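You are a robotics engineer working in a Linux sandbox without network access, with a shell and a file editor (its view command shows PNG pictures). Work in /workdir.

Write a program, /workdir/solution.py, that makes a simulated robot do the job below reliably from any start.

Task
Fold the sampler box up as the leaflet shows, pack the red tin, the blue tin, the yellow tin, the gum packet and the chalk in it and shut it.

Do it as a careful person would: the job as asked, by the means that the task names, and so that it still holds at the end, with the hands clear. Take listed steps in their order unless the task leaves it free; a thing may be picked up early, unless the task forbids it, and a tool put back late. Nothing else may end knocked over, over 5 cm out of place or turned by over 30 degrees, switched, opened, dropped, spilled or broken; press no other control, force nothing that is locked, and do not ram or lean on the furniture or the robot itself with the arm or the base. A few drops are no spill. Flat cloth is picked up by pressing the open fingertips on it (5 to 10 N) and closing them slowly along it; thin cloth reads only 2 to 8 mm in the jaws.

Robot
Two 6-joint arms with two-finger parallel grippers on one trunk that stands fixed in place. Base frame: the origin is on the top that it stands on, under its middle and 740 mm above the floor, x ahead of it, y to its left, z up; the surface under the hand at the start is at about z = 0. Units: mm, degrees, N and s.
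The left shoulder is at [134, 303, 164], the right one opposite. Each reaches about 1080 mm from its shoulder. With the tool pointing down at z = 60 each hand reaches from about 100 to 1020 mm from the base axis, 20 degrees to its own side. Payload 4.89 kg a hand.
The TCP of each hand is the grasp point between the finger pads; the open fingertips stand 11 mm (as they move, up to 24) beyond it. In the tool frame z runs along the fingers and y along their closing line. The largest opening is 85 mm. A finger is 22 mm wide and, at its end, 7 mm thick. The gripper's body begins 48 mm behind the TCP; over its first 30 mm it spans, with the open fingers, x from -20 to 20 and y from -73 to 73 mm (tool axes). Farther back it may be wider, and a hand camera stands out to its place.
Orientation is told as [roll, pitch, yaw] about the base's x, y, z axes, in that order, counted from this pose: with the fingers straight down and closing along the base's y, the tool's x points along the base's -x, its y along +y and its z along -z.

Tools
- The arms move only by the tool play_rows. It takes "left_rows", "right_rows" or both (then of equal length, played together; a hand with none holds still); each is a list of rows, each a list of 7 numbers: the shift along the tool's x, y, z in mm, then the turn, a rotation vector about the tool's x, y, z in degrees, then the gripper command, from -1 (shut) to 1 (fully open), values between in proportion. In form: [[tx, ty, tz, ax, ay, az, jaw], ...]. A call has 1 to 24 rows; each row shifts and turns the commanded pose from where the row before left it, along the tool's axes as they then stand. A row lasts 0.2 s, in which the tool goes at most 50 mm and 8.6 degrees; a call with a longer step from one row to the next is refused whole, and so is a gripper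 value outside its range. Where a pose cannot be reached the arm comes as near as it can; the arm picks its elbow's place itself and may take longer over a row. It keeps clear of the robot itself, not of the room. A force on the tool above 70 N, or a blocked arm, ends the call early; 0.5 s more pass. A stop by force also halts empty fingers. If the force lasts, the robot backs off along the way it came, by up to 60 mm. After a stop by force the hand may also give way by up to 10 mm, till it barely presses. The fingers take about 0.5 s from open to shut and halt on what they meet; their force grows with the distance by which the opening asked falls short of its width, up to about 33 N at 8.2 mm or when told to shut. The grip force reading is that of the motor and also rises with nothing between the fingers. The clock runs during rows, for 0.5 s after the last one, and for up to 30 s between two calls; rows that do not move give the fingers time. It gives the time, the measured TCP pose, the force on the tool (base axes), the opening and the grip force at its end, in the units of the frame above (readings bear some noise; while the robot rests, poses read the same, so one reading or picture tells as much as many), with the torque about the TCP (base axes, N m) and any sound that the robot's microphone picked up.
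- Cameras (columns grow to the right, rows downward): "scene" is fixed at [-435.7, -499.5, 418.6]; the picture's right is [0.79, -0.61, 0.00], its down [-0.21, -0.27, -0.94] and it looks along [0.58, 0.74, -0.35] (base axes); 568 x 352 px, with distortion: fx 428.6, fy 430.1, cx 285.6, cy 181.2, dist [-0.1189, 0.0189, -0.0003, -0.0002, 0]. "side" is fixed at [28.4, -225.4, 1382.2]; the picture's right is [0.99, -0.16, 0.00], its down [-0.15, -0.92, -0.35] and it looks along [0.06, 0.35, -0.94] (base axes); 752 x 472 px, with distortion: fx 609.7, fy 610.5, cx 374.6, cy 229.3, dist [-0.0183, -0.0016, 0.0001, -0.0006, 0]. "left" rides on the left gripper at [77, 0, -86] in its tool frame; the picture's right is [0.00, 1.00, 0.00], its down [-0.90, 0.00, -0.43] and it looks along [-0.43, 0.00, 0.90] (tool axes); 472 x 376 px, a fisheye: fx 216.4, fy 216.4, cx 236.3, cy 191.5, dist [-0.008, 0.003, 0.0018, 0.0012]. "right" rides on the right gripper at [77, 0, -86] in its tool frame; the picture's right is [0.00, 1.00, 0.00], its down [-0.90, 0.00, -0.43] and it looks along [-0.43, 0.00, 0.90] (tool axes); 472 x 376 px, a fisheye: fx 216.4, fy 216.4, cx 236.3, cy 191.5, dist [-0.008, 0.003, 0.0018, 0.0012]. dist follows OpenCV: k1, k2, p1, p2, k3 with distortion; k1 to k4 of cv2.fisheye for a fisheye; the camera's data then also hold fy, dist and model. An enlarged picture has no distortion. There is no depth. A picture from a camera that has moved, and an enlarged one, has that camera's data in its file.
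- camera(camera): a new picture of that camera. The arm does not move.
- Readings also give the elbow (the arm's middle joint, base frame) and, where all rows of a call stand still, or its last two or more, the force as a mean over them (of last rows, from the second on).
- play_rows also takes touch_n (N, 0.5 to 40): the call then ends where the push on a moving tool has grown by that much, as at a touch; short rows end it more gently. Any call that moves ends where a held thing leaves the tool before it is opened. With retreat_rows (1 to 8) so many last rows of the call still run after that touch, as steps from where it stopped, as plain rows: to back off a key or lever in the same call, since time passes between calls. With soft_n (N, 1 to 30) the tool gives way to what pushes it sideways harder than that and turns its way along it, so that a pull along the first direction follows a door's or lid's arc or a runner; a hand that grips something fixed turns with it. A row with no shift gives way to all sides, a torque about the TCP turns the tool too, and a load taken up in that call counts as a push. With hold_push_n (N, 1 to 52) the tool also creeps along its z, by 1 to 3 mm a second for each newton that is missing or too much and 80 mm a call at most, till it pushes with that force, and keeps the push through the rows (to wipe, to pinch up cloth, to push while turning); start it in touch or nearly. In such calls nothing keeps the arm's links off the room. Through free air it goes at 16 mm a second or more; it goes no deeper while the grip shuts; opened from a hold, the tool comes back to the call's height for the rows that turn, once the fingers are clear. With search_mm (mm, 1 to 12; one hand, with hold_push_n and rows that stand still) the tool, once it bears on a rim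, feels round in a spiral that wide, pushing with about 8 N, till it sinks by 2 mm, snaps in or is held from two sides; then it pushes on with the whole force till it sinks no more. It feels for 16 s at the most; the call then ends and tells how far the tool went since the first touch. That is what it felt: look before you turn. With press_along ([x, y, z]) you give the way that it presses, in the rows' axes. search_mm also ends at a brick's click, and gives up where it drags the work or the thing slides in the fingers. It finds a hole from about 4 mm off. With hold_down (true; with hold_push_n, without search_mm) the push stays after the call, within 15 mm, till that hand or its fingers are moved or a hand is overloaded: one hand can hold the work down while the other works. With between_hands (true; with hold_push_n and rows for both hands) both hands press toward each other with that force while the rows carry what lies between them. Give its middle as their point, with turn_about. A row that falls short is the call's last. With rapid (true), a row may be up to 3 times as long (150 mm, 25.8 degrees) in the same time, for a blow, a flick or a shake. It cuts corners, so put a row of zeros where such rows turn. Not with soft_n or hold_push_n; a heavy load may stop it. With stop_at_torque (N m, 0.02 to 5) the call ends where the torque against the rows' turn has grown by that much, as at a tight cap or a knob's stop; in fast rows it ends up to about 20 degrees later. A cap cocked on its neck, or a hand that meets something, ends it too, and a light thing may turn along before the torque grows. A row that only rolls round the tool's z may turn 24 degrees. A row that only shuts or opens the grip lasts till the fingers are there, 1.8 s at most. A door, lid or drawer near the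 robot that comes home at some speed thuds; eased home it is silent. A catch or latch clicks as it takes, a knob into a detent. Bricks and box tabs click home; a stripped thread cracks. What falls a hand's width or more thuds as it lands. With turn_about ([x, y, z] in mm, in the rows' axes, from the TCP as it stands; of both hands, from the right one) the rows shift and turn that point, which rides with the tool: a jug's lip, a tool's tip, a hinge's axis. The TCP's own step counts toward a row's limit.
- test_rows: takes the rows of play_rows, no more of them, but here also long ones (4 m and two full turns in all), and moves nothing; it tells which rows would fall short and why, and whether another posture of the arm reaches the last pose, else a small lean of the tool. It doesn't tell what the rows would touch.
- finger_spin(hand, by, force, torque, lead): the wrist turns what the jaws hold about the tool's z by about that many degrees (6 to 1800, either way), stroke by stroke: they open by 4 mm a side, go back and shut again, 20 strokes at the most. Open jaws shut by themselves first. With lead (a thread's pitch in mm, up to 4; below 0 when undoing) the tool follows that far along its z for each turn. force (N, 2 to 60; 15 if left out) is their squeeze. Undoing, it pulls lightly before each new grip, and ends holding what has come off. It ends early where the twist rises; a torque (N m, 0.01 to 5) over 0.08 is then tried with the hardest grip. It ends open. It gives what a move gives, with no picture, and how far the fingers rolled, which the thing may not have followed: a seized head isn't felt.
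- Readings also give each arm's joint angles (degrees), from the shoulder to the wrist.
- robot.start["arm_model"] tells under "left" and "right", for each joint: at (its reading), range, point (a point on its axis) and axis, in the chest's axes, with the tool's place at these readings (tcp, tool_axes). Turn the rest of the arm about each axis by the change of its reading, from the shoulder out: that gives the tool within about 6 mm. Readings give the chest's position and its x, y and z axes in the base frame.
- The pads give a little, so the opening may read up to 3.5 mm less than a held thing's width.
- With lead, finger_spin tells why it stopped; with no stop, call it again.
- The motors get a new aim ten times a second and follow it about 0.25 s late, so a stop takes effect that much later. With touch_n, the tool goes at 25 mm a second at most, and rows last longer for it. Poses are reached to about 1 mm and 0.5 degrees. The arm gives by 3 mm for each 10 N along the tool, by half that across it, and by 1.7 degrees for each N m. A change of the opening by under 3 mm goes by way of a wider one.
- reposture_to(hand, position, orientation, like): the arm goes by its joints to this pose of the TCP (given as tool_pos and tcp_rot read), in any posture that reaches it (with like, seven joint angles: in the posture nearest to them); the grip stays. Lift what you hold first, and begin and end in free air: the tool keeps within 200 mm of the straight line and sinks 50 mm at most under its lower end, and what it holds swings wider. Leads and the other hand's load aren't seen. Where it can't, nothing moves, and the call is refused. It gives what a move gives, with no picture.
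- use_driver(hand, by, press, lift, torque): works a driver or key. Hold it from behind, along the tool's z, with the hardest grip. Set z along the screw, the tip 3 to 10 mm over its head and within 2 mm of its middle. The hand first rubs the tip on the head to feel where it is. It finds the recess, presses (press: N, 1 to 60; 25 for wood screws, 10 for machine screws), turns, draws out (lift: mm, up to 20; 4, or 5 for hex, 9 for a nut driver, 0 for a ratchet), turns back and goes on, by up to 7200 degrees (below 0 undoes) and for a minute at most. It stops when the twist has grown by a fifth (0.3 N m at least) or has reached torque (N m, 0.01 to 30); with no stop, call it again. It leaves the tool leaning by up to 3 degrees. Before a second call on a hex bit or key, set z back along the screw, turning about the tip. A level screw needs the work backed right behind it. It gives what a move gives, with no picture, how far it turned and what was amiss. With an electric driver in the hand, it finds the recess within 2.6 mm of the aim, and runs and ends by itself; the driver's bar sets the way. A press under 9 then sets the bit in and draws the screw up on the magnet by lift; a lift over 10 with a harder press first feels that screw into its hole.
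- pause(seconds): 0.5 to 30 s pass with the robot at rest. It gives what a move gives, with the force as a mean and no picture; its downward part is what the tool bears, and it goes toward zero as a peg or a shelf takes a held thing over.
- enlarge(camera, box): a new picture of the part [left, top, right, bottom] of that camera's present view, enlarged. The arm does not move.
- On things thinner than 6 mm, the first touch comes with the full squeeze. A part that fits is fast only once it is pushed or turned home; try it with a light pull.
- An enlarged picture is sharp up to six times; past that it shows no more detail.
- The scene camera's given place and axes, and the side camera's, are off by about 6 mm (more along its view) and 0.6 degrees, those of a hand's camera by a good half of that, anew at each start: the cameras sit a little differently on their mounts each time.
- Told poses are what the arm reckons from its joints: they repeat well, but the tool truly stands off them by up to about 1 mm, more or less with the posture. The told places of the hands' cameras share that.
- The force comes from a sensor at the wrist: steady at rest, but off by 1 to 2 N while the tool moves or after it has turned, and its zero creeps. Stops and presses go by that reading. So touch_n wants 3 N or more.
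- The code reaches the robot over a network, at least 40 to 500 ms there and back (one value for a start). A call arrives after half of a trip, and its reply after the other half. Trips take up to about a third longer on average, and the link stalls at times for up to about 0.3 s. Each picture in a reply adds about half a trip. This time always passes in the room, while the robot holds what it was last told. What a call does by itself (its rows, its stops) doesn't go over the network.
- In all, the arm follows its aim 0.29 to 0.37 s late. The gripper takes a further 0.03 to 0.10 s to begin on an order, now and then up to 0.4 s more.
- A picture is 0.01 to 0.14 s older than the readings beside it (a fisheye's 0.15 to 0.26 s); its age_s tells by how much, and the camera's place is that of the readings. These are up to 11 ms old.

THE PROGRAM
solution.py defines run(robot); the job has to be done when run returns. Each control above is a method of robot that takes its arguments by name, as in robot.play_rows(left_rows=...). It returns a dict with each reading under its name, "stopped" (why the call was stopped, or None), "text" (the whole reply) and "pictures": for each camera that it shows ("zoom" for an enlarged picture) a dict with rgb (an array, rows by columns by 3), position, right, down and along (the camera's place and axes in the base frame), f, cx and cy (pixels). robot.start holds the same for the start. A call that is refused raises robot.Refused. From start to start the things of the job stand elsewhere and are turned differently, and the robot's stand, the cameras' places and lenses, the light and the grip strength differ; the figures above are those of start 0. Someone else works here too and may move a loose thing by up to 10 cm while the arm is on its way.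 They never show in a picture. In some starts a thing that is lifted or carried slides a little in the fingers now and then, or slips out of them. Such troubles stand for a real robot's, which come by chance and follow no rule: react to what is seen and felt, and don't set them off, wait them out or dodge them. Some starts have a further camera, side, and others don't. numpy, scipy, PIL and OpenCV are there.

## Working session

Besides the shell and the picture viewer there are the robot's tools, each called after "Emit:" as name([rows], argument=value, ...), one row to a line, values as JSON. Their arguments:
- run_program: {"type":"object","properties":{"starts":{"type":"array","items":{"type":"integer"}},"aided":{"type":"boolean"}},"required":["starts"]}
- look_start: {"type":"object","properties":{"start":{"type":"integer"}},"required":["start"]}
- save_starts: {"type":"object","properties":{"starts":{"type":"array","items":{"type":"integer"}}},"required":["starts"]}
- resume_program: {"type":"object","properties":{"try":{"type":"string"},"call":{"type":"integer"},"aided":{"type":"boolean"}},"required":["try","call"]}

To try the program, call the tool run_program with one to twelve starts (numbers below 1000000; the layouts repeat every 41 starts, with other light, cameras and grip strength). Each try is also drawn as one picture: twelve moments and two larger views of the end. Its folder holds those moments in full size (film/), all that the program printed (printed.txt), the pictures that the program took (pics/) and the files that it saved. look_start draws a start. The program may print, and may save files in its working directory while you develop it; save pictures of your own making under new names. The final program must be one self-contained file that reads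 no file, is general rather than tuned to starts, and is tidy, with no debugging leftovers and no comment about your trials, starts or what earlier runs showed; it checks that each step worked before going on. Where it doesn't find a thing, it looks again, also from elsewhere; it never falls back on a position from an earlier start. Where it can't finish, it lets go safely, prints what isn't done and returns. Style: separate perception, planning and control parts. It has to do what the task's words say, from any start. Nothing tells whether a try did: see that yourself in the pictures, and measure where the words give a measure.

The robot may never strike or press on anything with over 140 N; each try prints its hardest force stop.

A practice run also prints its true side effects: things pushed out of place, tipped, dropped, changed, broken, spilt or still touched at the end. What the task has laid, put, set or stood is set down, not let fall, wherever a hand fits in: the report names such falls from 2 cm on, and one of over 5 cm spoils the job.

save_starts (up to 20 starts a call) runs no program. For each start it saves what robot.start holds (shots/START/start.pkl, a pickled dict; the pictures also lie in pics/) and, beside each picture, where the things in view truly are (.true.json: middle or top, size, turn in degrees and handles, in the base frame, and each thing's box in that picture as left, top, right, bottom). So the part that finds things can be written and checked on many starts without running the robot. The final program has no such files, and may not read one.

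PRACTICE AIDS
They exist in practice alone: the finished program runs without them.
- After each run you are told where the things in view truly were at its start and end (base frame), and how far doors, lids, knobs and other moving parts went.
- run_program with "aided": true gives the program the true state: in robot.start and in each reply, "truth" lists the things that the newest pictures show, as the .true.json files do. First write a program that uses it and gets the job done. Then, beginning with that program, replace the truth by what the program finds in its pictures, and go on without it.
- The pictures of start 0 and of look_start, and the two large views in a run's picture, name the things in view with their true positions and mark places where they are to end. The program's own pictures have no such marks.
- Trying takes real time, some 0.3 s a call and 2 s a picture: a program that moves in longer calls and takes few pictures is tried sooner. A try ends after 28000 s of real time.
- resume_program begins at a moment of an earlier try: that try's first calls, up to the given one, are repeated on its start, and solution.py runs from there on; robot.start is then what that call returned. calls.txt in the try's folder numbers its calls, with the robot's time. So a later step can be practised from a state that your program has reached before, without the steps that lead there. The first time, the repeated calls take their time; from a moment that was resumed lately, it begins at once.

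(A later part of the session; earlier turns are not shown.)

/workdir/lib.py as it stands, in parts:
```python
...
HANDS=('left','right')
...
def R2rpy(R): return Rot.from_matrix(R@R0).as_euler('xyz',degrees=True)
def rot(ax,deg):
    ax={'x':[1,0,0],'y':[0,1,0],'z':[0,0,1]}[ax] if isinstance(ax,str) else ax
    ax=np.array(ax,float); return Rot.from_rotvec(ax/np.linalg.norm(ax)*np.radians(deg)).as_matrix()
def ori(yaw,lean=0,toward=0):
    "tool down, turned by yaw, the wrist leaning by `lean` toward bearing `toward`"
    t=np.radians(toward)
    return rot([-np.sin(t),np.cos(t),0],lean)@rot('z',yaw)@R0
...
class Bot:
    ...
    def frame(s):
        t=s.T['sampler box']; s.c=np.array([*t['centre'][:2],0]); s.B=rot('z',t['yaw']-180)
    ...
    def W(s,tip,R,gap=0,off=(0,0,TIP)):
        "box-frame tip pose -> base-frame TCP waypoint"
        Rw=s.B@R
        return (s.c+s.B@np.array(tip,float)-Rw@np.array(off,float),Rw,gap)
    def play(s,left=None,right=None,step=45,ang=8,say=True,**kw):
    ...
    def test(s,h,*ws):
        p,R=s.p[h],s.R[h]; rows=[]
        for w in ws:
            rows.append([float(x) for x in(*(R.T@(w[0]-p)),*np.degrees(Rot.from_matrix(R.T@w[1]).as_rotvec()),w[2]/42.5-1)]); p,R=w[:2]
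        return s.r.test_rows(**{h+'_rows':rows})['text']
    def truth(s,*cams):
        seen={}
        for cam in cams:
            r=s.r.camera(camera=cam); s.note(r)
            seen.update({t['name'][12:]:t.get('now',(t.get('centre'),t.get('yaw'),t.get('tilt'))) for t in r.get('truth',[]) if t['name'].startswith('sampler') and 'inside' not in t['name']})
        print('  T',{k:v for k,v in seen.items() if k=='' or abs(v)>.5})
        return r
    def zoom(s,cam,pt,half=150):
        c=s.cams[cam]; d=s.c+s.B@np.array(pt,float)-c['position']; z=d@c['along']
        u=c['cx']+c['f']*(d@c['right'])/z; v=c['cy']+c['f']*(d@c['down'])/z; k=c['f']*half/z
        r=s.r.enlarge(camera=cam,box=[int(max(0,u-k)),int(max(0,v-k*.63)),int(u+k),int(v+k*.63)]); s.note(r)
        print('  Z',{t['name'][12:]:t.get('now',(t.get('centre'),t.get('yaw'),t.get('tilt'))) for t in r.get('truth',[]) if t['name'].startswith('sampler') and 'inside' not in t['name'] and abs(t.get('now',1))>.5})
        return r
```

Emit:
run_program(starts=[0], aided=true)

```text
start 0: the program ran to its end; ended at 27 s after 29 calls; force stops 0; side effects: none; picture: runs/005_start0/film.png
truly, at the start (base frame, mm): sampler box middle [72.0, 183.0, 2.0], turned 174.0 degrees; tin middle [316.0, 402.0, 18.0], turned -114.0 degrees; sampler box inside top [71.0, 182.0, 3.0], turned 174.0 degrees; tin middle [306.0, 333.0, 18.0], turned -99.0 degrees; tin middle [295.0, 264.0, 18.0], turned -84.0 degrees; gum packet middle [284.0, 188.0, 18.0], turned -99.0 degrees; chalk middle [271.0, 105.0, 18.0], turned -99.0 degrees; leaflet middle [520.0, 219.0, 133.0], turned -99.0 degrees; order board middle [294.0, 254.0, 7.0], turned -99.0 degrees; sampler box left back ear middle [165.0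, 67.0, 2.0], turned to 0.0 degrees (shut 90.0, open 0.0); sampler box left side middle [177.0, 172.0, 2.0], turned to 0.0 degrees (shut 90.0, open 0.0); sampler box left lid wing middle [144.0, -35.0, 2.0], turned to 0.0 degrees (shut 90.0, open 0.0); tube socket middle [359.0, -230.0, 21.0], turned -90.0 degrees; yoke middle [284.0, -222.0, 16.0], turned -90.0 degrees; empty paint tube middle [189.0, -198.0, 45.0], turned -90.0 degrees; sampler box left front ear middle [188.0, 279.0, 2.0], turned to -0.0 degrees (shut 90.0, open 0.0)
truly, at the end (base frame, mm): sampler box middle [72.0, 183.0, 2.0], turned 174.0 degrees; tin middle [316.0, 402.0, 18.0], turned -114.0 degrees; sampler box inside top [71.0, 182.0, 3.0], turned 174.0 degrees; tin middle [306.0, 333.0, 18.0], turned -99.0 degrees; tin middle [295.0, 264.0, 18.0], turned -84.0 degrees; gum packet middle [284.0, 188.0, 18.0], turned -99.0 degrees; chalk middle [271.0, 105.0, 18.0], turned -99.0 degrees; sampler box left side middle [177.0, 172.0, 2.0], turned to 0.0 degrees (shut 90.0, open 0.0); sampler box left front ear middle [188.0, 279.0, 2.0], turned to -0.0 degrees (shut 90.0, open 0.0); order board middle [294.0, 254.0, 7.0], turned -99.0 degrees; sampler box front wall middle [83.0, 288.0, 2.0], turned to -0.0 degrees (shut 90.0, open 0.0); sampler box wall top middle [86.0, 316.0, 2.0], turned to -0.0 degrees (shut 90.0, open 0.0); sampler box left back ear middle [165.0, 67.0, 2.0], turned to 0.0 degrees (shut 90.0, open 0.0); sampler box inner wall middle [89.0, 342.0, 2.0], turned to 0.0 degrees (shut 90.0, open 0.0); sampler box back wall middle [60.0, 78.0, 2.0], turned to -0.0 degrees (shut 90.0, open 0.0); sampler box right side middle [-34.0, 195.0, 2.0], turned to 0.0 degrees (shut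 90.0, open 0.0)
truly, parts that move: sampler box left back ear turns from 90 (shut) to 0 (open) degrees: 0 at the start, 0 to 0 on the way, 0 at the end; sampler box left side turns from 90 (shut) to 0 (open) degrees: 0 at the start, 0 to 0 on the way, 0 at the end; sampler box left lid wing turns from 90 (shut) to 0 (open) degrees: 0 at the start, 0 to 0 on the way, 0 at the end; sampler box left front ear turns from 90 (shut) to 0 (open) degrees: -0 at the start, -0 to -0 on the way, -0 at the end; sampler box back wall turns from 90 (shut) to 0 (open) degrees: -0 at the start, -0 to -0 on the way, -0 at the end; sampler box lid turns from 90 (shut) to 0 (open) degrees: 0 at the start, 0 to 0 on the way, 0 at the end; sampler box right back ear turns from 90 (shut) to 0 (open) degrees: 0 at the start, 0 to 0 on the way, 0 at the end; sampler box right side turns from 90 (shut) to 0 (open) degrees: 0 at the start, 0 to 0 on the way, 0 at the end
ip [ 140.8 -119.2  276.8] err [-0.5 -0.4  0.1] F [-0.1  0.3  0.1] gap 0.0 q [58 -2 99 97 90 58]
   !! ['right hand out of reach, approached as far as the arm can: row 4 (row 4: the arm would meet the other arm; short by 39.0 mm and 3.0 degrees)']
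4 r tip [ 55.8 -75.  213.7] err [ 89.6 -43.7  64.8] F [ 0.7  0.5 -0.2] gap 0.0 q [ 73   3 106 114  98  76]
   !! ['right hand out of reach, approached as far as the arm can: row 1 (row 1: the arm would meet the other arm; short by 35.0 mm and 0.0 degrees)']
4 r tip [ 55.9 -74.9 213.9] err [ 89.7 -43.7 204.9] F [ 0.7  0.4 -0.1] gap 0.0 q [ 73   3 106 114  98  75]
6 r tip [ 55.9 -74.9 213.9] err [ 89.7 -43.7 213.9] F [0.8 0.3 0.1] gap 0.0 q [ 73   3 106 114  98  75]
every row is in reach
every row is in reach
every row is in reach
every row is in reach
every row is in reach
left hand would fall short: row 2 (row 2: the arm would meet the robot's body; short by 53.0 mm and 0.0 degrees; another posture of the arm reaches the last pose)
11 l tip [141.4  50.2  10.3] err [-0.6  0.2  0.3] F [ 1.3 -0.7  3.8] gap 0.0 q [ 20 -20 157 137  90 105]
13 l tip [141.5  50.2   0.8] err [-0.5  0.2  0.3] F [ 0.6 -0.1  3.6] gap 0.0 q [ 20 -18 158 140  90 105]
  Z {'': ([72.0, 183.0, 2.0], 174.0, 0)}
  Z {'': ([72.0, 183.0, 2.0], 174.0, 0)}
15 l tip [139.3  50.2   0.8] err [0.3 0.1 0.3] F [ 0.5 -0.4  3.2] gap 0.0 q [ 21 -18 159 140  90 105]
16 l tip [137.8  50.    0.6] err [-0.2 -0.   0.1] F [0.4 0.5 3.7] gap 0.0 q [ 21 -18 159 140  90 105]
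17 l tip [136.9  50.5   0.7] err [-0.   0.5  0.2] F [0.9 0.6 3.7] gap 0.0 q [ 21 -19 159 140  90 105]
18 l tip [135.6  50.2   0.8] err [-0.4  0.1  0.3] F [0.3 0.1 3.8] gap 0.0 q [ 21 -19 159 140  90 105]
19 l tip [135.6  50.2   0.8] err [0.6 0.1 0.3] F [0.2 0.2 4.1] gap 0.0 q [ 21 -19 159 140  90 105]
20 l tip [135.6  50.1   5.2] err [0.8 0.  0.5] F [0.8 0.3 3.3] gap 0.0 q [ 21 -20 158 138  90 105]
  T {'': ([72.0, 183.0, 2.0], 174.0, 0)}
22 l tip [134.6  50.7   8.7] err [ 0.4  0.7 -0.1] F [0.9 0.1 2.7] gap 0.0 q [ 21 -22 158 137  90 105]
  T {'': ([72.0, 183.0, 2.0], 174.0, 0)}
23 l tip [134.3  50.1  12.8] err [ 0.9  0.  -0.1] F [ 0.  -0.2  4.1] gap 0.0 q [ 21 -22 158 135  90 105]
  T {'': ([72.0, 183.0, 2.0], 174.0, 0)}
25 l tip [133.1  50.4  17.2] err [1.  0.4 0.3] F [0.2 0.6 3.2] gap 0.0 q [ 21 -24 157 133  90 105]
  T {'': ([72.0, 183.0, 2.0], 174.0, 0)}
26 l tip [129.9  50.2  24.2] err [ 1.1  0.1 -0.3] F [1.  0.7 3.2] gap 0.0 q [ 21 -26 157 131  90 105]
  T {'': ([72.0, 183.0, 2.0], 174.0, 0)}
```

```bash
cd /workdir; cat > kin.py <<'E'
BASE={'left':np.array([60.,420,164]),'right':np.array([60.,-420,164])}
SG={'left':-1,'right':1}
LIM=np.array([[-170,170],[-95,112],[2,164],[-66,273],[-170,170],[-175,175]])
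Z=np.array([0,0,1.])
def fk(h,q):
    s=SG[h]; q=np.radians(q); a=s*q[0]
    e=np.array([np.cos(a),np.sin(a),0]); n=np.cross(Z,e); m=s*n
    d=lambda t: e*np.sin(t)+Z*np.cos(t)
    O=BASE[h]; S=O+138*m; E=O+7*m+425*d(q[1]); W1=E+392*d(q[1]+q[2]); W2=W1+127*m
    t=q[1]+q[2]-q[3]+np.pi/2; a5=d(t); W3=W2+100*a5
    z=m*np.cos(q[4])+d(t+np.pi/2)*np.sin(q[4])
    x0=-a5; y0=np.cross(z,x0); x=x0*np.cos(s*q[5])+y0*np.sin(s*q[5])
    R=np.c_[x,np.cross(z,x),z]
    return dict(O=O,S=S,E=E,W1=W1,W2=W2,W3=W3,m=m,d2=d(q[1]),d3=d(q[1]+q[2]),a5=a5,R=R,p=W3+242*z)
def ik(h,p,R,sh=1,wr=1):
    s=SG[h]; z=R[:,2]; W3=np.array(p)-242*z-BASE[h]; r=np.hypot(*W3[:2])
    if r<134: return None
    k=np.arcsin(134/r); a=np.arctan2(W3[1],W3[0])-s*(k if sh>0 else np.pi-k)
    e=np.array([np.cos(a),np.sin(a),0]); m=s*np.cross(Z,e)
    q5=wr*np.arccos(np.clip(z@m,-1,1)); t=np.arctan2(wr*z@e,wr*z[2])-np.pi/2
    a5=e*np.sin(t)+Z*np.cos(t); w=W3-100*a5; x,y=w@e,w[2]
    c=(x*x+y*y-425**2-392**2)/(2*425*392)
    if abs(c)>1: return None
    q3=np.arccos(c); q2=np.arctan2(x,y)-np.arctan2(392*np.sin(q3),425+392*c)
    q4=q2+q3+np.pi/2-t; q6=s*np.arctan2(R[:,0]@np.cross(z,-a5),-R[:,0]@a5)
    q=np.degrees([s*a,q2,q3,q4,q5,q6]); q=(q+180)%360-180; q[3]=(q[3]+77)%360-77
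    return q
def caps(h,q,gap=0):
    k=fk(h,q); O,S,E,W1,W2,W3,m,R,p=[k[x] for x in('O','S','E','W1','W2','W3','m','R','p')]; z=R[:,2]
    T=lambda *v:p+R@np.array(v,float); g=gap/2
    return {'base':(O-100*Z,O+20*Z,60),'sh':(S-100*m,S+20*m,60),'up':(S,S+400*k['d2'],50),'el':(E+20*m,E+140*m,55),'fore':(E+10*k['d3'],W1,38),
     'w1':(W1-20*m,W1+120*m,40),'w2':(W2-20*k['a5'],W3,40),'w3':(W3-20*z,T(0,0,-100),40),
     'kn':(T(0,-48-g*.15,-66),T(0,48+g*.15,-66),18),'f1':(T(0,g+14,-24),T(0,g+3,12),13),'f2':(T(0,-g-14,-24),T(0,-g-3,12),13),'cam':(T(40,0,-115),T(82,0,-98),20)}
def segd(a,b,c,d):
    u=b-a;v=d-c;w=a-c;A=u@u;B=u@v;C=v@v;D=u@w;E=v@w;n=A*C-B*B
    s=np.clip((B*E-C*D)/n,0,1) if n>1e-6 else 0
    t=np.clip((B*s+E)/C,0,1); s=np.clip((B*t-D)/A,0,1)
    return np.linalg.norm(w+s*u-t*v)
def capd(A,B): return segd(A[0],A[1],B[0],B[1])-A[2]-B[2]
def mind(CA,CB,ka=None,kb=None):
    return min((round(capd(CA[a],CB[b])),a,b) for a in(ka or CA) for b in(kb or CB))
HAND=('w2','w3','kn','f1','f2','cam')
def selfd(C): return min(mind(C,C,('base','sh','up'),HAND+('w1',)),mind(C,C,('fore',),HAND[2:]))
E
cat > t.py <<'E'
exec(open('lib.py').read()+open('kin.py').read())
d=pickle.load(open('shots/0/start.pkl','rb'))
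for h in HANDS:
    q=np.delete(d['arm_model'][h]['at'],2);k=fk(h,q);print(k['p'],R2rpy(k['R']),d[h+'_tool_pos'],ik(h,d[h+'_tool_pos'],ori(0)),q)
print(ik('right',[102.1, 232.9, 26.3],ori(90)))
ql=ik('left',[330,450,300],ori(0)); print(ql,mind(caps('left',ql),caps('right',[73,3,106,114,98,76])),fk('right',[73,3,106,114,98,76])['p'])
B=rot('z',-6);c=np.array([72,183,0])
for R in (ori(90),ori(-90),ori(0),ori(90,15,0),ori(90,30,0),ori(90,20,90)):
  for z in (1,54):
    Rw=B@R;q=ik('left',c+B@[140,30,z]-Rw[:,2]*23.3,Rw);print(q,selfd(caps('left',q)))
ql=[-102.9, -11.0,102.3, 91.1, 89.9]
for p,sh in (((60,300,20),26),((60,330,20),69),((60,360,20),105),((60,420,20),165)):
    p=np.array(p,float);v=p-[100,183,200];p-=v/np.linalg.norm(v)*sh
    print(p,mind(caps('left',ql),caps('right',ik('right',p,ori(90)),85)))
E
python3 t.py
cat >> lib.py <<'E'
import builtins
_log=[]
def print(*a,**k):
    builtins.print(*a,file=open('log.txt','a')) if _log else builtins.print(*a,**k)
def run(robot):
    _log.append(1)
    main(robot)
E
cat > body.py <<'E'
def main(robot):
    b=Bot(robot); b.frame(); W=b.W; b.cams=robot.start['pictures']
    b.play(right=[([250,100,300],ori(0),85)],left=[([300,780,330],ori(0),85),([100,850,330],ori(0),85)])
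    for p,R in (([110,260,130],ori(90,20,90)),([130,90,130],ori(180,20,180))):
        b.play(right=[(p,R,85)]); b.truth('right')
        robot.enlarge(camera='right',box=[118,60,354,248])
    for v in (130,30,-90,-200,-280):
      for u in (-60,60):
        b.zoom('side',[u,v,0],110)
    b.zoom('side',[-50,-183,100],200);b.zoom('scene',[-50,-183,100],200)
    b.play(right=[([250,100,300],ori(90),85)],left=[([300,780,330],ori(0),85),([330,450,330],ori(0),85)])
    b.play(right=[([300,170,400],ori(90,64.5,-90),85)],left=[([300,330,330],ori(90),85)])
    for R,g in ((ori(90),85),(ori(90),0),(ori(0),0)):
        b.play(left=[([300,330,330],R,g)]*4)
        b.truth('right');robot.enlarge(camera='right',box=[136,60,336,240]); robot.enlarge(camera='right',box=[196,190,276,254])
E
cat lib.py kin.py body.py > solution.py
```

```text
[461.2 515.2 331.7] [ 0.   0.1 -0. ] [461.3, 515.2, 331.5] [-32.3 -13.9 104.3  90.5  90.  -32.3] [-32.3 -13.8 104.3  90.4  90.  -32.3]
[384.5  57.6 282.6] [-0. -0. -0.] [384.3, 57.5, 282.6] [42.4 10.  88.5 98.5 90.  42.4] [42.4 10.  88.5 98.5 90.  42.4]
[ 74.5  33.9  95.4 129.3  90.  -15.5]
[-35.9 -36.7 121.2  84.6  90.  -35.9] (45, 'up', 'kn') [114.2 100.3 230.8]
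[ 25.4 -14.5 156.6 142.1  90.  109.4] (47, 'up', 'w2')
[ 25.4 -25.7 151.2 125.5  90.  109.4] (81, 'up', 'w2')
[ 25.4 -14.5 156.6 142.1  90.  -70.6] (47, 'up', 'w2')
[ 25.4 -25.7 151.2 125.5  90.  -70.6] (81, 'up', 'w2')
[ 25.4 -14.5 156.6 142.1  90.   19.4] (47, 'up', 'w2')
[ 25.4 -25.7 151.2 125.5  90.   19.4] (78, 'sh', 'cam')
[ 21.   -7.5 148.1 126.1  86.2 104.5] (98, 'up', 'w2')
[ 21.  -16.3 143.4 112.6  86.2 104.5] (123, 'sh', 'kn')
[ 18.3   2.3 139.7 112.5  83.9 100.7] (146, 'up', 'w2')
[ 18.3  -5.4 135.8 101.   83.9 100.7] (141, 'sh', 'kn')
[ -0.9 -30.9 165.3 131.8  70.1  82.7] (-7, 'up', 'w2')
[ -0.9 -43.9 158.4 112.   70.1  82.7] (36, 'sh', 'kn')Traceback (most recent call last):
  File "/workdir/t.py", line 14, in <module>
    print(p,mind(caps('left',ql),caps('right',ik('right',p,ori(90)),85)))
                 ~~~~^^^^^^^^^^^
  File "<string>", line 113, in caps
  File "<string>", line 96, in fk
IndexError: index 5 is out of bounds for axis 0 with size 5
```

Emit:
run_program(starts=[0], aided=true)

```text
start 0: the program ran to its end; ended at 33 s after 33 calls; force stops 0; side effects: none; picture: runs/006_start0/film.png
truly, at the start (base frame, mm): sampler box middle [72.0, 183.0, 2.0], turned 174.0 degrees; tin middle [316.0, 402.0, 18.0], turned -114.0 degrees; sampler box inside top [71.0, 182.0, 3.0], turned 174.0 degrees; tin middle [306.0, 333.0, 18.0], turned -99.0 degrees; tin middle [295.0, 264.0, 18.0], turned -84.0 degrees; gum packet middle [284.0, 188.0, 18.0], turned -99.0 degrees; chalk middle [271.0, 105.0, 18.0], turned -99.0 degrees; leaflet middle [520.0, 219.0, 133.0], turned -99.0 degrees; order board middle [294.0, 254.0, 7.0], turned -99.0 degrees; sampler box left back ear middle [165.0, 67.0, 2.0], turned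 to 0.0 degrees (shut 90.0, open 0.0); sampler box left side middle [177.0, 172.0, 2.0], turned to 0.0 degrees (shut 90.0, open 0.0); sampler box left lid wing middle [144.0, -35.0, 2.0], turned to 0.0 degrees (shut 90.0, open 0.0); tube socket middle [359.0, -230.0, 21.0], turned -90.0 degrees; yoke middle [284.0, -222.0, 16.0], turned -90.0 degrees; empty paint tube middle [189.0, -198.0, 45.0], turned -90.0 degrees; sampler box left front ear middle [188.0, 279.0, 2.0], turned to -0.0 degrees (shut 90.0, open 0.0)
truly, at the end (base frame, mm): sampler box middle [72.0, 183.0, 2.0], turned 174.0 degrees; tin middle [316.0, 402.0, 18.0], turned -114.0 degrees; sampler box inside top [71.0, 182.0, 3.0], turned 174.0 degrees; tin middle [306.0, 333.0, 18.0], turned -99.0 degrees; tin middle [295.0, 264.0, 18.0], turned -84.0 degrees; gum packet middle [284.0, 188.0, 18.0], turned -99.0 degrees; chalk middle [271.0, 105.0, 18.0], turned -99.0 degrees; order board middle [294.0, 254.0, 7.0], turned -99.0 degrees; leaflet middle [520.0, 219.0, 133.0], turned -99.0 degrees; sampler box left front ear middle [188.0, 279.0, 2.0], turned to -0.0 degrees (shut 90.0, open 0.0); sampler box left side middle [177.0, 172.0, 2.0], turned to 0.0 degrees (shut 90.0, open 0.0); sampler box inner wall middle [89.0, 342.0, 2.0], turned to 0.0 degrees (shut 90.0, open 0.0); sampler box wall top middle [86.0, 316.0, 2.0], turned to -0.0 degrees (shut 90.0, open 0.0); sampler box front wall middle [83.0, 288.0, 2.0], turned to -0.0 degrees (shut 90.0, open 0.0); sampler box left back ear middle [165.0, 67.0, 2.0], turned to 0.0 degrees (shut 90.0, open 0.0)
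truly, parts that move: sampler box left back ear turns from 90 (shut) to 0 (open) degrees: 0 at the start, 0 to 0 on the way, 0 at the end; sampler box left side turns from 90 (shut) to 0 (open) degrees: 0 at the start, 0 to 0 on the way, 0 at the end; sampler box left lid wing turns from 90 (shut) to 0 (open) degrees: 0 at the start, 0 to 0 on the way, 0 at the end; sampler box left front ear turns from 90 (shut) to 0 (open) degrees: -0 at the start, -0 to -0 on the way, -0 at the end; sampler box back wall turns from 90 (shut) to 0 (open) degrees: -0 at the start, -0 to -0 on the way, -0 at the end; sampler box front wall turns from 90 (shut) to 0 (open) degrees: -0 at the start, -0 to -0 on the way, -0 at the end; sampler box wall top turns from 90 (shut) to 0 (open) degrees: -0 at the start, -0 to -0 on the way, -0 at the end; sampler box inner wall turns from 90 (shut) to 0 (open) degrees: 0 at the start, 0 to 0 on the way, 0 at the end
```

```bash
cd /workdir; d=$(ls -d runs/* | tail -1); ls $d $d/pics/*.png | xargs -n1 basename | tr '\n' ' '; grep -v -e ' Z ' -e ' T ' $d/log.txt
```

```text
000_left.png 000_right.png 000_scene.png 000_side.png 004_right.png 005_zoom.png 007_right.png 008_zoom.png 009_zoom.png 010_zoom.png 011_zoom.png 013_zoom.png 014_zoom.png 015_zoom.png 016_zoom.png 017_zoom.png 018_zoom.png 019_zoom.png 020_zoom.png 021_zoom.png 026_right.png 028_zoom.png 029_zoom.png 031_right.png 032_zoom.png 033_zoom.png 036_right.png 037_zoom.png 038_zoom.png 006_start0: calls.txt film film.png log.txt pics printed.txt solution.py 3 l tip [-41.4 666.6 307.1] err [0.5 0.4 0.4] F [-0.8 -0.1  0.1] gap 85.2 q [-103  -11  102   91   90 -103]
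3 r tip [185.5 -63.6 276.8] err [-0.2  0.4  0.1] F [-0.6  0.5 -0.3] gap 85.2 q [56  6 90 96 90 56]
7 r tip [ 30.6  72.4 107.6] err [-0.1 -0.2 -0.5] F [-1.3 -3.3  1.1] gap 85.2 q [ 76  41  63  84  95 -13]
10 r tip [ 75.5 -85.5 108.1] err [ 0.2  0.  -0. ] F [-2.  -3.7  1.5] gap 85.2 q [  76   10  116  132  109 -105]
19 l tip [229.  293.  307.2] err [0.4 0.4 0.5] F [-0.5  0.3  0.3] gap 85.2 q [-36 -36 116  81  90 -36]
19 r tip [186.  -64.  276.5] err [ 0.3  0.  -0.2] F [-0.9 -2.6  0.7] gap 85.2 q [ 56   7  90  96  90 -34]
23 l tip [211.9 170.7 307.4] err [0.4 0.6 0.7] F [-0.1  0.2  4.2] gap 85.2 q [-11 -39 117  79  90  79]
23 r tip [226.8  32.  389.9] err [0.8 0.2 0. ] F [-0.3 -2.4  0.7] gap 85.2 q [ 40   1 114 168  46 -28]
24 l tip [211.8 170.7 307.4] err [0.4 0.7 0.7] F [ 0.3 -0.1  4.5] gap 85.2 q [-11 -39 117  79  90  79]
27 l tip [211.8 170.7 307.3] err [0.4 0.7 0.6] F [ 0.7 -0.1  4.4] gap 0.0 q [-11 -39 117  79  90  79]
32 l tip [211.8 170.6 307.2] err [0.5 0.7 0.5] F [ 0.5 -0.   0.6] gap 0.0 q [-11 -39 117  79  90 -11]
```

```bash
cd /workdir; cat > vis.py <<'E'
import numpy as np, cv2, json
from PIL import Image
def load(f):
    c=json.load(open(f[:-4]+'.json')); c={k:(np.array(v) if isinstance(v,list) else v) for k,v in c.items()}; c['rgb']=np.array(Image.open(f).convert('RGB')); return c
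def project(c,P):
    d=np.asarray(P,float)-c['position']; x=d@c['right']; y=d@c['down']; z=d@c['along']; m=c.get('model')
    if m=='fisheye':
        r=np.hypot(x,y)+1e-9; t=np.arctan2(r,z); k=c['dist']; s=t*(1+k[0]*t**2+k[1]*t**4+k[2]*t**6+k[3]*t**8)/r; x,y=x*s,y*s
    else:
        z=np.maximum(z,1e-3); x,y=x/z,y/z
        if m=='radial':
            k=c['dist']; r=x*x+y*y; s=1+k[0]*r+k[1]*r*r+k[4]*r**3
            x,y=x*s+2*k[2]*x*y+k[3]*(r+2*x*x),y*s+k[2]*(r+2*y*y)+2*k[3]*x*y
    return np.stack([c['cx']+c['f']*x,c['cy']+c.get('fy',c['f'])*y],-1)
def rect(c,o,eu,ev,ur,vr,k,grid=10):
    u=np.arange(ur[0],ur[1],1/k);v=np.arange(vr[0],vr[1],1/k);U,V=np.meshgrid(u,v)
    m=project(c,np.array(o)+U[...,None]*np.array(eu)+V[...,None]*np.array(ev)).astype(np.float32)
    im=cv2.remap(c['rgb'],m[...,0],m[...,1],cv2.INTER_LINEAR)
    if grid:
        g=im.copy()
        for a in range(-1000,1000,grid):
            col=(255,0,0) if a%(5*grid)==0 else (255,255,255)
            x=int(round((a-ur[0])*k));y=int(round((a-vr[0])*k))
            cv2.line(g,(x,0),(x,9999),col,1);cv2.line(g,(0,y),(9999,y),col,1)
        im=cv2.addWeighted(im,.75,g,.25,0)
        for a in range(-1000,1000,5*grid):
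            cv2.putText(im,str(a),(int((a-ur[0])*k),12),0,.4,(255,255,0));cv2.putText(im,str(a),(0,int((a-vr[0])*k)),0,.4,(255,255,0))
    return im
E
cat > t.py <<'E'
from vis import *
d='runs/006_start0/pics/'
a=np.radians(-6.2);eu=np.array([np.cos(a),np.sin(a),0]);ev=np.array([-np.sin(a),np.cos(a),0])
acc=None
for n in (9,10,11,13,14,15,16,17,18,19):
    im=rect(load(d+f'{n:03d}_zoom.png'),[72,183,3],ev,eu,(-345,205),(-155,155),3,0)
    acc=im if acc is None else np.where((cv2.erode((acc.sum(2)>0).astype(np.uint8),np.ones((5,5)))>0)[...,None],acc,im)
Image.fromarray(acc).save('blank.png')
ims=[]
for n in (28,32,37):
    c=load(d+f'{n:03d}_zoom.png'); c['rgb']=(255*(c['rgb']/255)**.6).astype(np.uint8)
    ims.append(rect(c,[300,330,330],[1,0,0],[0,0,-1],(-85,85) if n<37 else (-115,55),(-130,35),3))
Image.fromarray(np.hstack(ims)).save('m.png')
E
python3 t.py
```

```text
(no output)
```

View /workdir/blank.png

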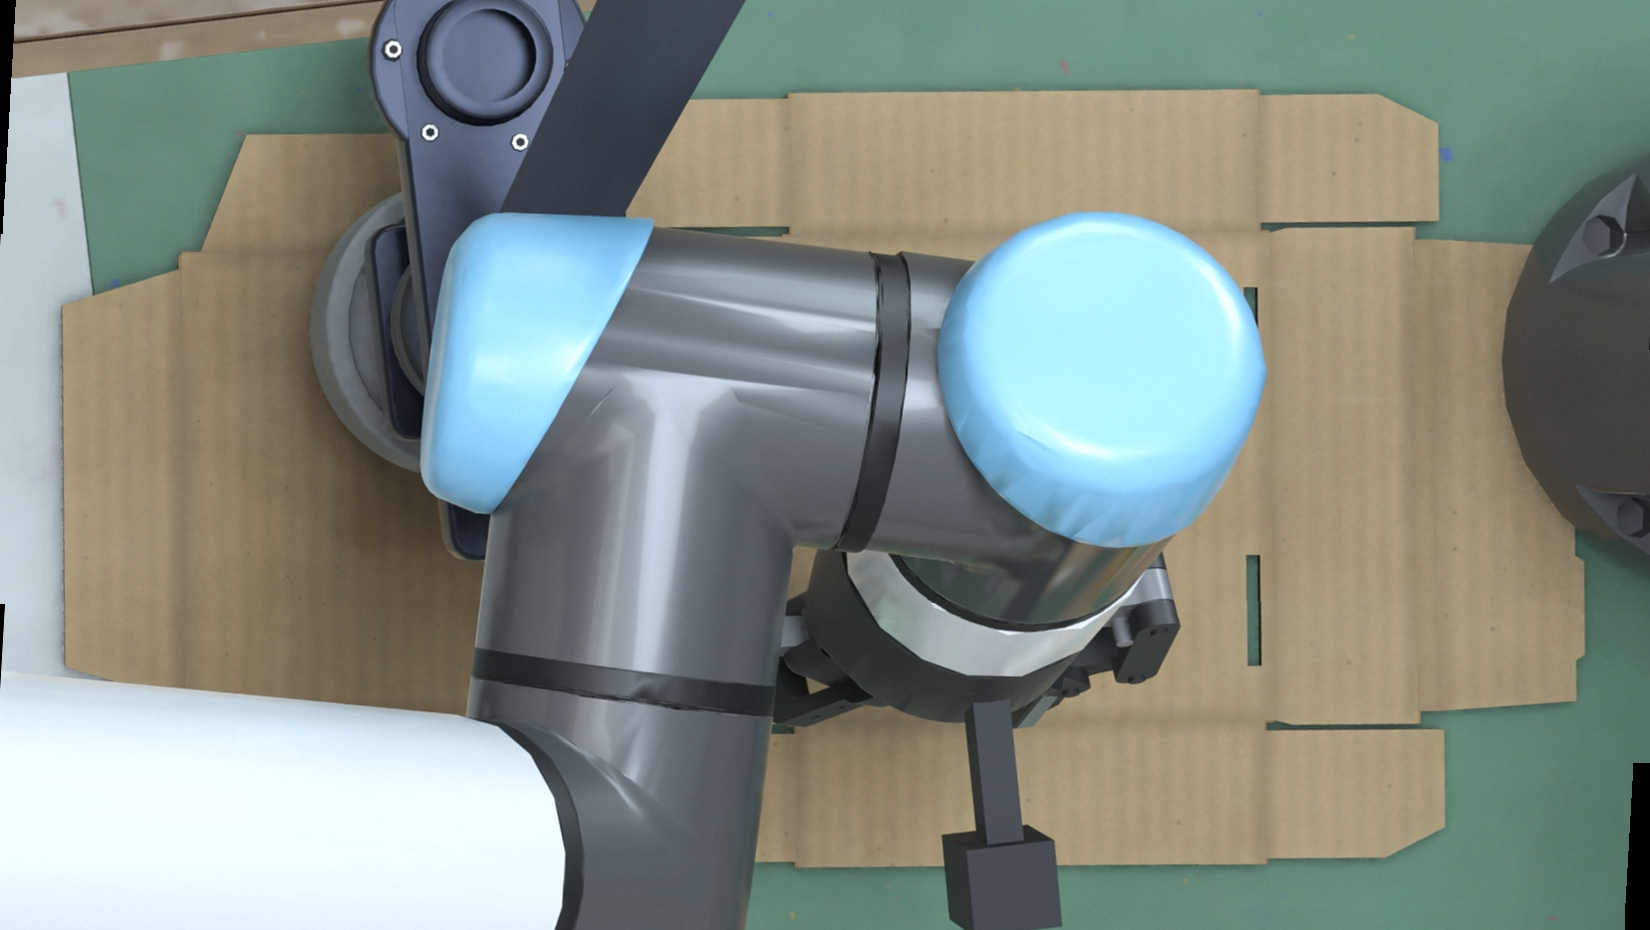

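View /workdir/m.png

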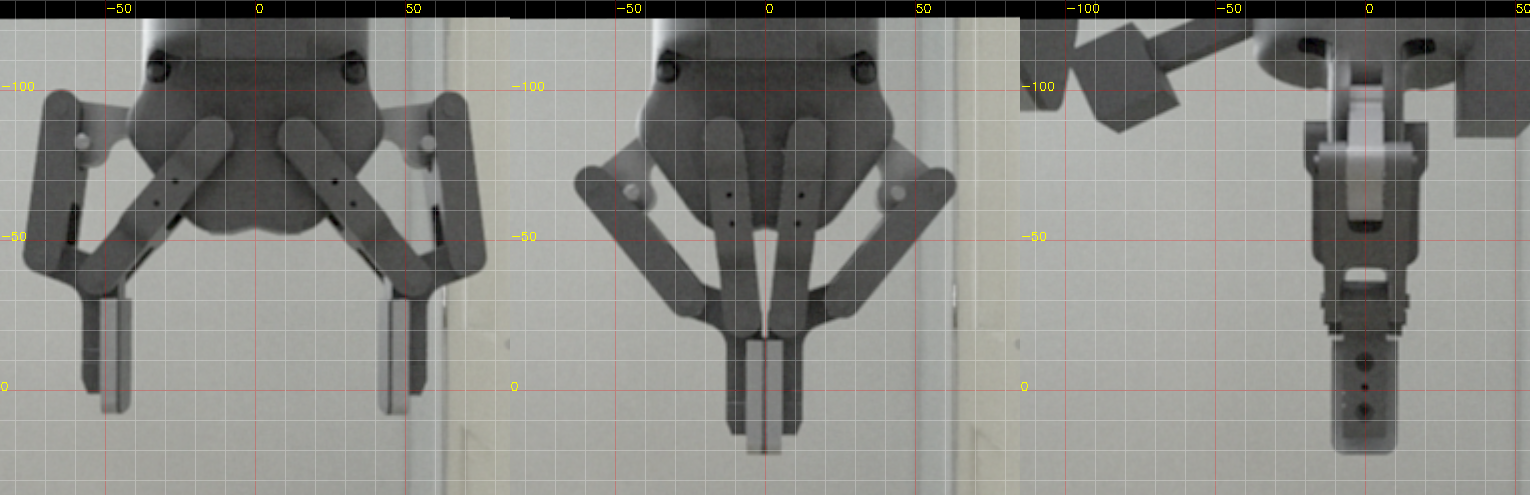

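```bash
cd /workdir; cat > body.py <<'E'
import re
def main(robot):
    b=Bot(robot); b.frame(); W=b.W; b.cams=robot.start['pictures']
    rng=np.random.default_rng(0); out=[]
    def probe(h,p0,R,p1,g):
        t=b.test(h,(np.array(p0,float),R,g),(np.array(p1,float),R,g))
        out.append((h,p0,R,p1,g,t,{k:np.delete(b.last[k+'_joint angles'],2) for k in HANDS}))
    b.play(right=[([250,-50,300],ori(0),0)],left=[([330,450,300],ori(0),0)])
    for i in range(40):
        z=rng.uniform(25,200); a=np.radians(rng.uniform(-30,150))
        probe('right',[220*np.cos(a)+0*z,150*np.sin(a),z],ori(rng.uniform(-60,200),rng.uniform(0,40),rng.uniform(-180,0)),[-20,0,z],0)
    for lp,lR in (([330,450,300],ori(0)),([280,250,100],ori(0)),([200,200,80],ori(90,30,0)),([130,170,80],ori(90))):
        b.play(left=[(lp,lR,0)])
        for i in range(15):
            z=rng.uniform(25,150)
            probe('right',[200,-50,z],ori(rng.uniform(-60,170),rng.uniform(0,40),rng.uniform(-180,0)),[rng.uniform(0,250),350,z],0)
    b.play(left=[([300,250,150],ori(0),0)],right=[([350,-200,300],ori(0),0)])
    for i in range(40):
        z=rng.uniform(25,120)
        probe('left',[rng.uniform(150,300),100,z],ori(rng.uniform(-170,110),rng.uniform(0,40),rng.uniform(-120,120)),[rng.uniform(0,150),400,z],0)
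    pickle.dump(out,open('probe.pkl','wb'))
    Rr=ori(180,15,-30); R=ori(90,0,0)
    b.play(right=[([200,0,250],ori(90),0),W([30,-65,150],Rr),W([30,-65,10],Rr)])
    b.play(right=[W([30,-65,-1],Rr)],step=3)
    b.play(left=[W([142,50,150],R),W([142,50,10],R)])
    b.play(left=[W([142,50,0.5],R)],step=3)
    for u in (135,134,133):
        b.play(left=[W([u,50,0.5],R)],step=3)
    for a in (5,10,15,20,30):
        b.play(left=[W([81.3+5+46.7*np.cos(np.radians(a)),50,0.5+48*np.sin(np.radians(a))],R)],step=3)
        b.truth('left')
E
cat lib.py kin.py body.py > solution.py
cat > t.py <<'E'
exec(open('lib.py').read()+open('kin.py').read())
import re,sys,glob
out=pickle.load(open(sorted(glob.glob('runs/*/probe.pkl'))[-1],'rb'))
M={'foot':(np.array([0,0,0.]),np.array([0,0,40.]),50),'plate':(np.array([-75,0,85.]),np.array([45,0,85.]),27),'pole':(np.array([0,0,90.]),np.array([-220,0,1000.]),18)}
for h,p0,R,p1,g,t,Q in out:
    m=re.search(r'row 2: ([^;]*); short by ([\d.]+) mm and ([\d.]+)',t)
    if 'row 1' in t or not m: continue
    p0=np.array(p0);p1=np.array(p1);p=p1-(p1-p0)/np.linalg.norm(p1-p0)*float(m[2]); q=ik(h,p,R)
    if q is None: continue
    o='left' if h=='right' else 'right'; C=caps(h,q)
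    print(h[0],p.round(),m[1][-14:],m[3],mind(C,caps(o,Q[o])) if 'other' in m[1] else (mind(C,M) if h=='right' else (selfd(C),q.round()[1:4])))
E
```

```text
(no output)
```

Emit:
run_program(starts=[0], aided=true)

```text
start 0: the program ran to its end; ended at 65 s after 164 calls; force stops 0; side effects: sampler is still touched; picture: runs/007_start0/film.png
truly, at the start (base frame, mm): sampler box middle [72.0, 183.0, 2.0], turned 174.0 degrees; tin middle [316.0, 402.0, 18.0], turned -114.0 degrees; sampler box inside top [71.0, 182.0, 3.0], turned 174.0 degrees; tin middle [306.0, 333.0, 18.0], turned -99.0 degrees; tin middle [295.0, 264.0, 18.0], turned -84.0 degrees; gum packet middle [284.0, 188.0, 18.0], turned -99.0 degrees; chalk middle [271.0, 105.0, 18.0], turned -99.0 degrees; leaflet middle [520.0, 219.0, 133.0], turned -99.0 degrees; order board middle [294.0, 254.0, 7.0], turned -99.0 degrees; sampler box left back ear middle [165.0, 67.0, 2.0], turned to 0.0 degrees (shut 90.0, open 0.0); sampler box left side middle [177.0, 172.0, 2.0], turned to 0.0 degrees (shut 90.0, open 0.0); sampler box left lid wing middle [144.0, -35.0, 2.0], turned to 0.0 degrees (shut 90.0, open 0.0); tube socket middle [359.0, -230.0, 21.0], turned -90.0 degrees; yoke middle [284.0, -222.0, 16.0], turned -90.0 degrees; empty paint tube middle [189.0, -198.0, 45.0], turned -90.0 degrees; sampler box left front ear middle [188.0, 279.0, 2.0], turned to -0.0 degrees (shut 90.0, open 0.0)
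truly, at the end (base frame, mm): sampler box middle [72.0, 184.0, 2.0], turned 174.0 degrees; tin middle [316.0, 402.0, 18.0], turned -114.0 degrees; sampler box inside top [72.0, 182.0, 3.0], turned 174.0 degrees; tin middle [306.0, 333.0, 18.0], turned -99.0 degrees; tin middle [295.0, 264.0, 18.0], turned -84.0 degrees; gum packet middle [284.0, 188.0, 18.0], turned -99.0 degrees; chalk middle [271.0, 105.0, 18.0], turned -99.0 degrees; sampler box back wall middle [60.0, 78.0, 2.0], turned to 0.1 degrees (shut 90.0, open 0.0); sampler box left side middle [177.0, 172.0, 2.0], turned to 0.1 degrees (shut 90.0, open 0.0); sampler box left front ear middle [188.0, 279.0, 2.0], turned to -0.0 degrees (shut 90.0, open 0.0); sampler box left back ear middle [165.0, 68.0, 2.0], turned to 0.1 degrees (shut 90.0, open 0.0); order board middle [294.0, 254.0, 7.0], turned -99.0 degrees; sampler box lid middle [50.0, -21.0, 2.0], turned to -0.1 degrees (shut 90.0, open 0.0); sampler box right back ear middle [-44.0, 90.0, 2.0], turned to 0.1 degrees (shut 90.0, open 0.0); sampler box front wall middle [83.0, 289.0, 2.0], turned to -0.0 degrees (shut 90.0, open 0.0); sampler box left lid wing middle [144.0, -35.0, 2.0], turned to 0.0 degrees (shut 90.0, open 0.0)
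truly, parts that move: sampler box left back ear turns from 90 (shut) to 0 (open) degrees: 0 at the start, 0 to 0.1 on the way, 0.1 at the end; sampler box left side turns from 90 (shut) to 0 (open) degrees: 0 at the start, 0 to 0.1 on the way, 0.1 at the end; sampler box left lid wing turns from 90 (shut) to 0 (open) degrees: 0 at the start, 0 to 0 on the way, 0 at the end; sampler box left front ear turns from 90 (shut) to 0 (open) degrees: -0 at the start, -0 to -0 on the way, -0 at the end; sampler box lid turns from 90 (shut) to 0 (open) degrees: 0 at the start, -0.1 to 0 on the way, -0.1 at the end; sampler box front wall turns from 90 (shut) to 0 (open) degrees: -0 at the start, -0 to -0 on the way, -0 at the end; sampler box wall top turns from 90 (shut) to 0 (open) degrees: -0 at the start, -0 to -0 on the way, -0 at the end; sampler box inner wall turns from 90 (shut) to 0 (open) degrees: 0 at the start, 0 to 0 on the way, 0 at the end
```

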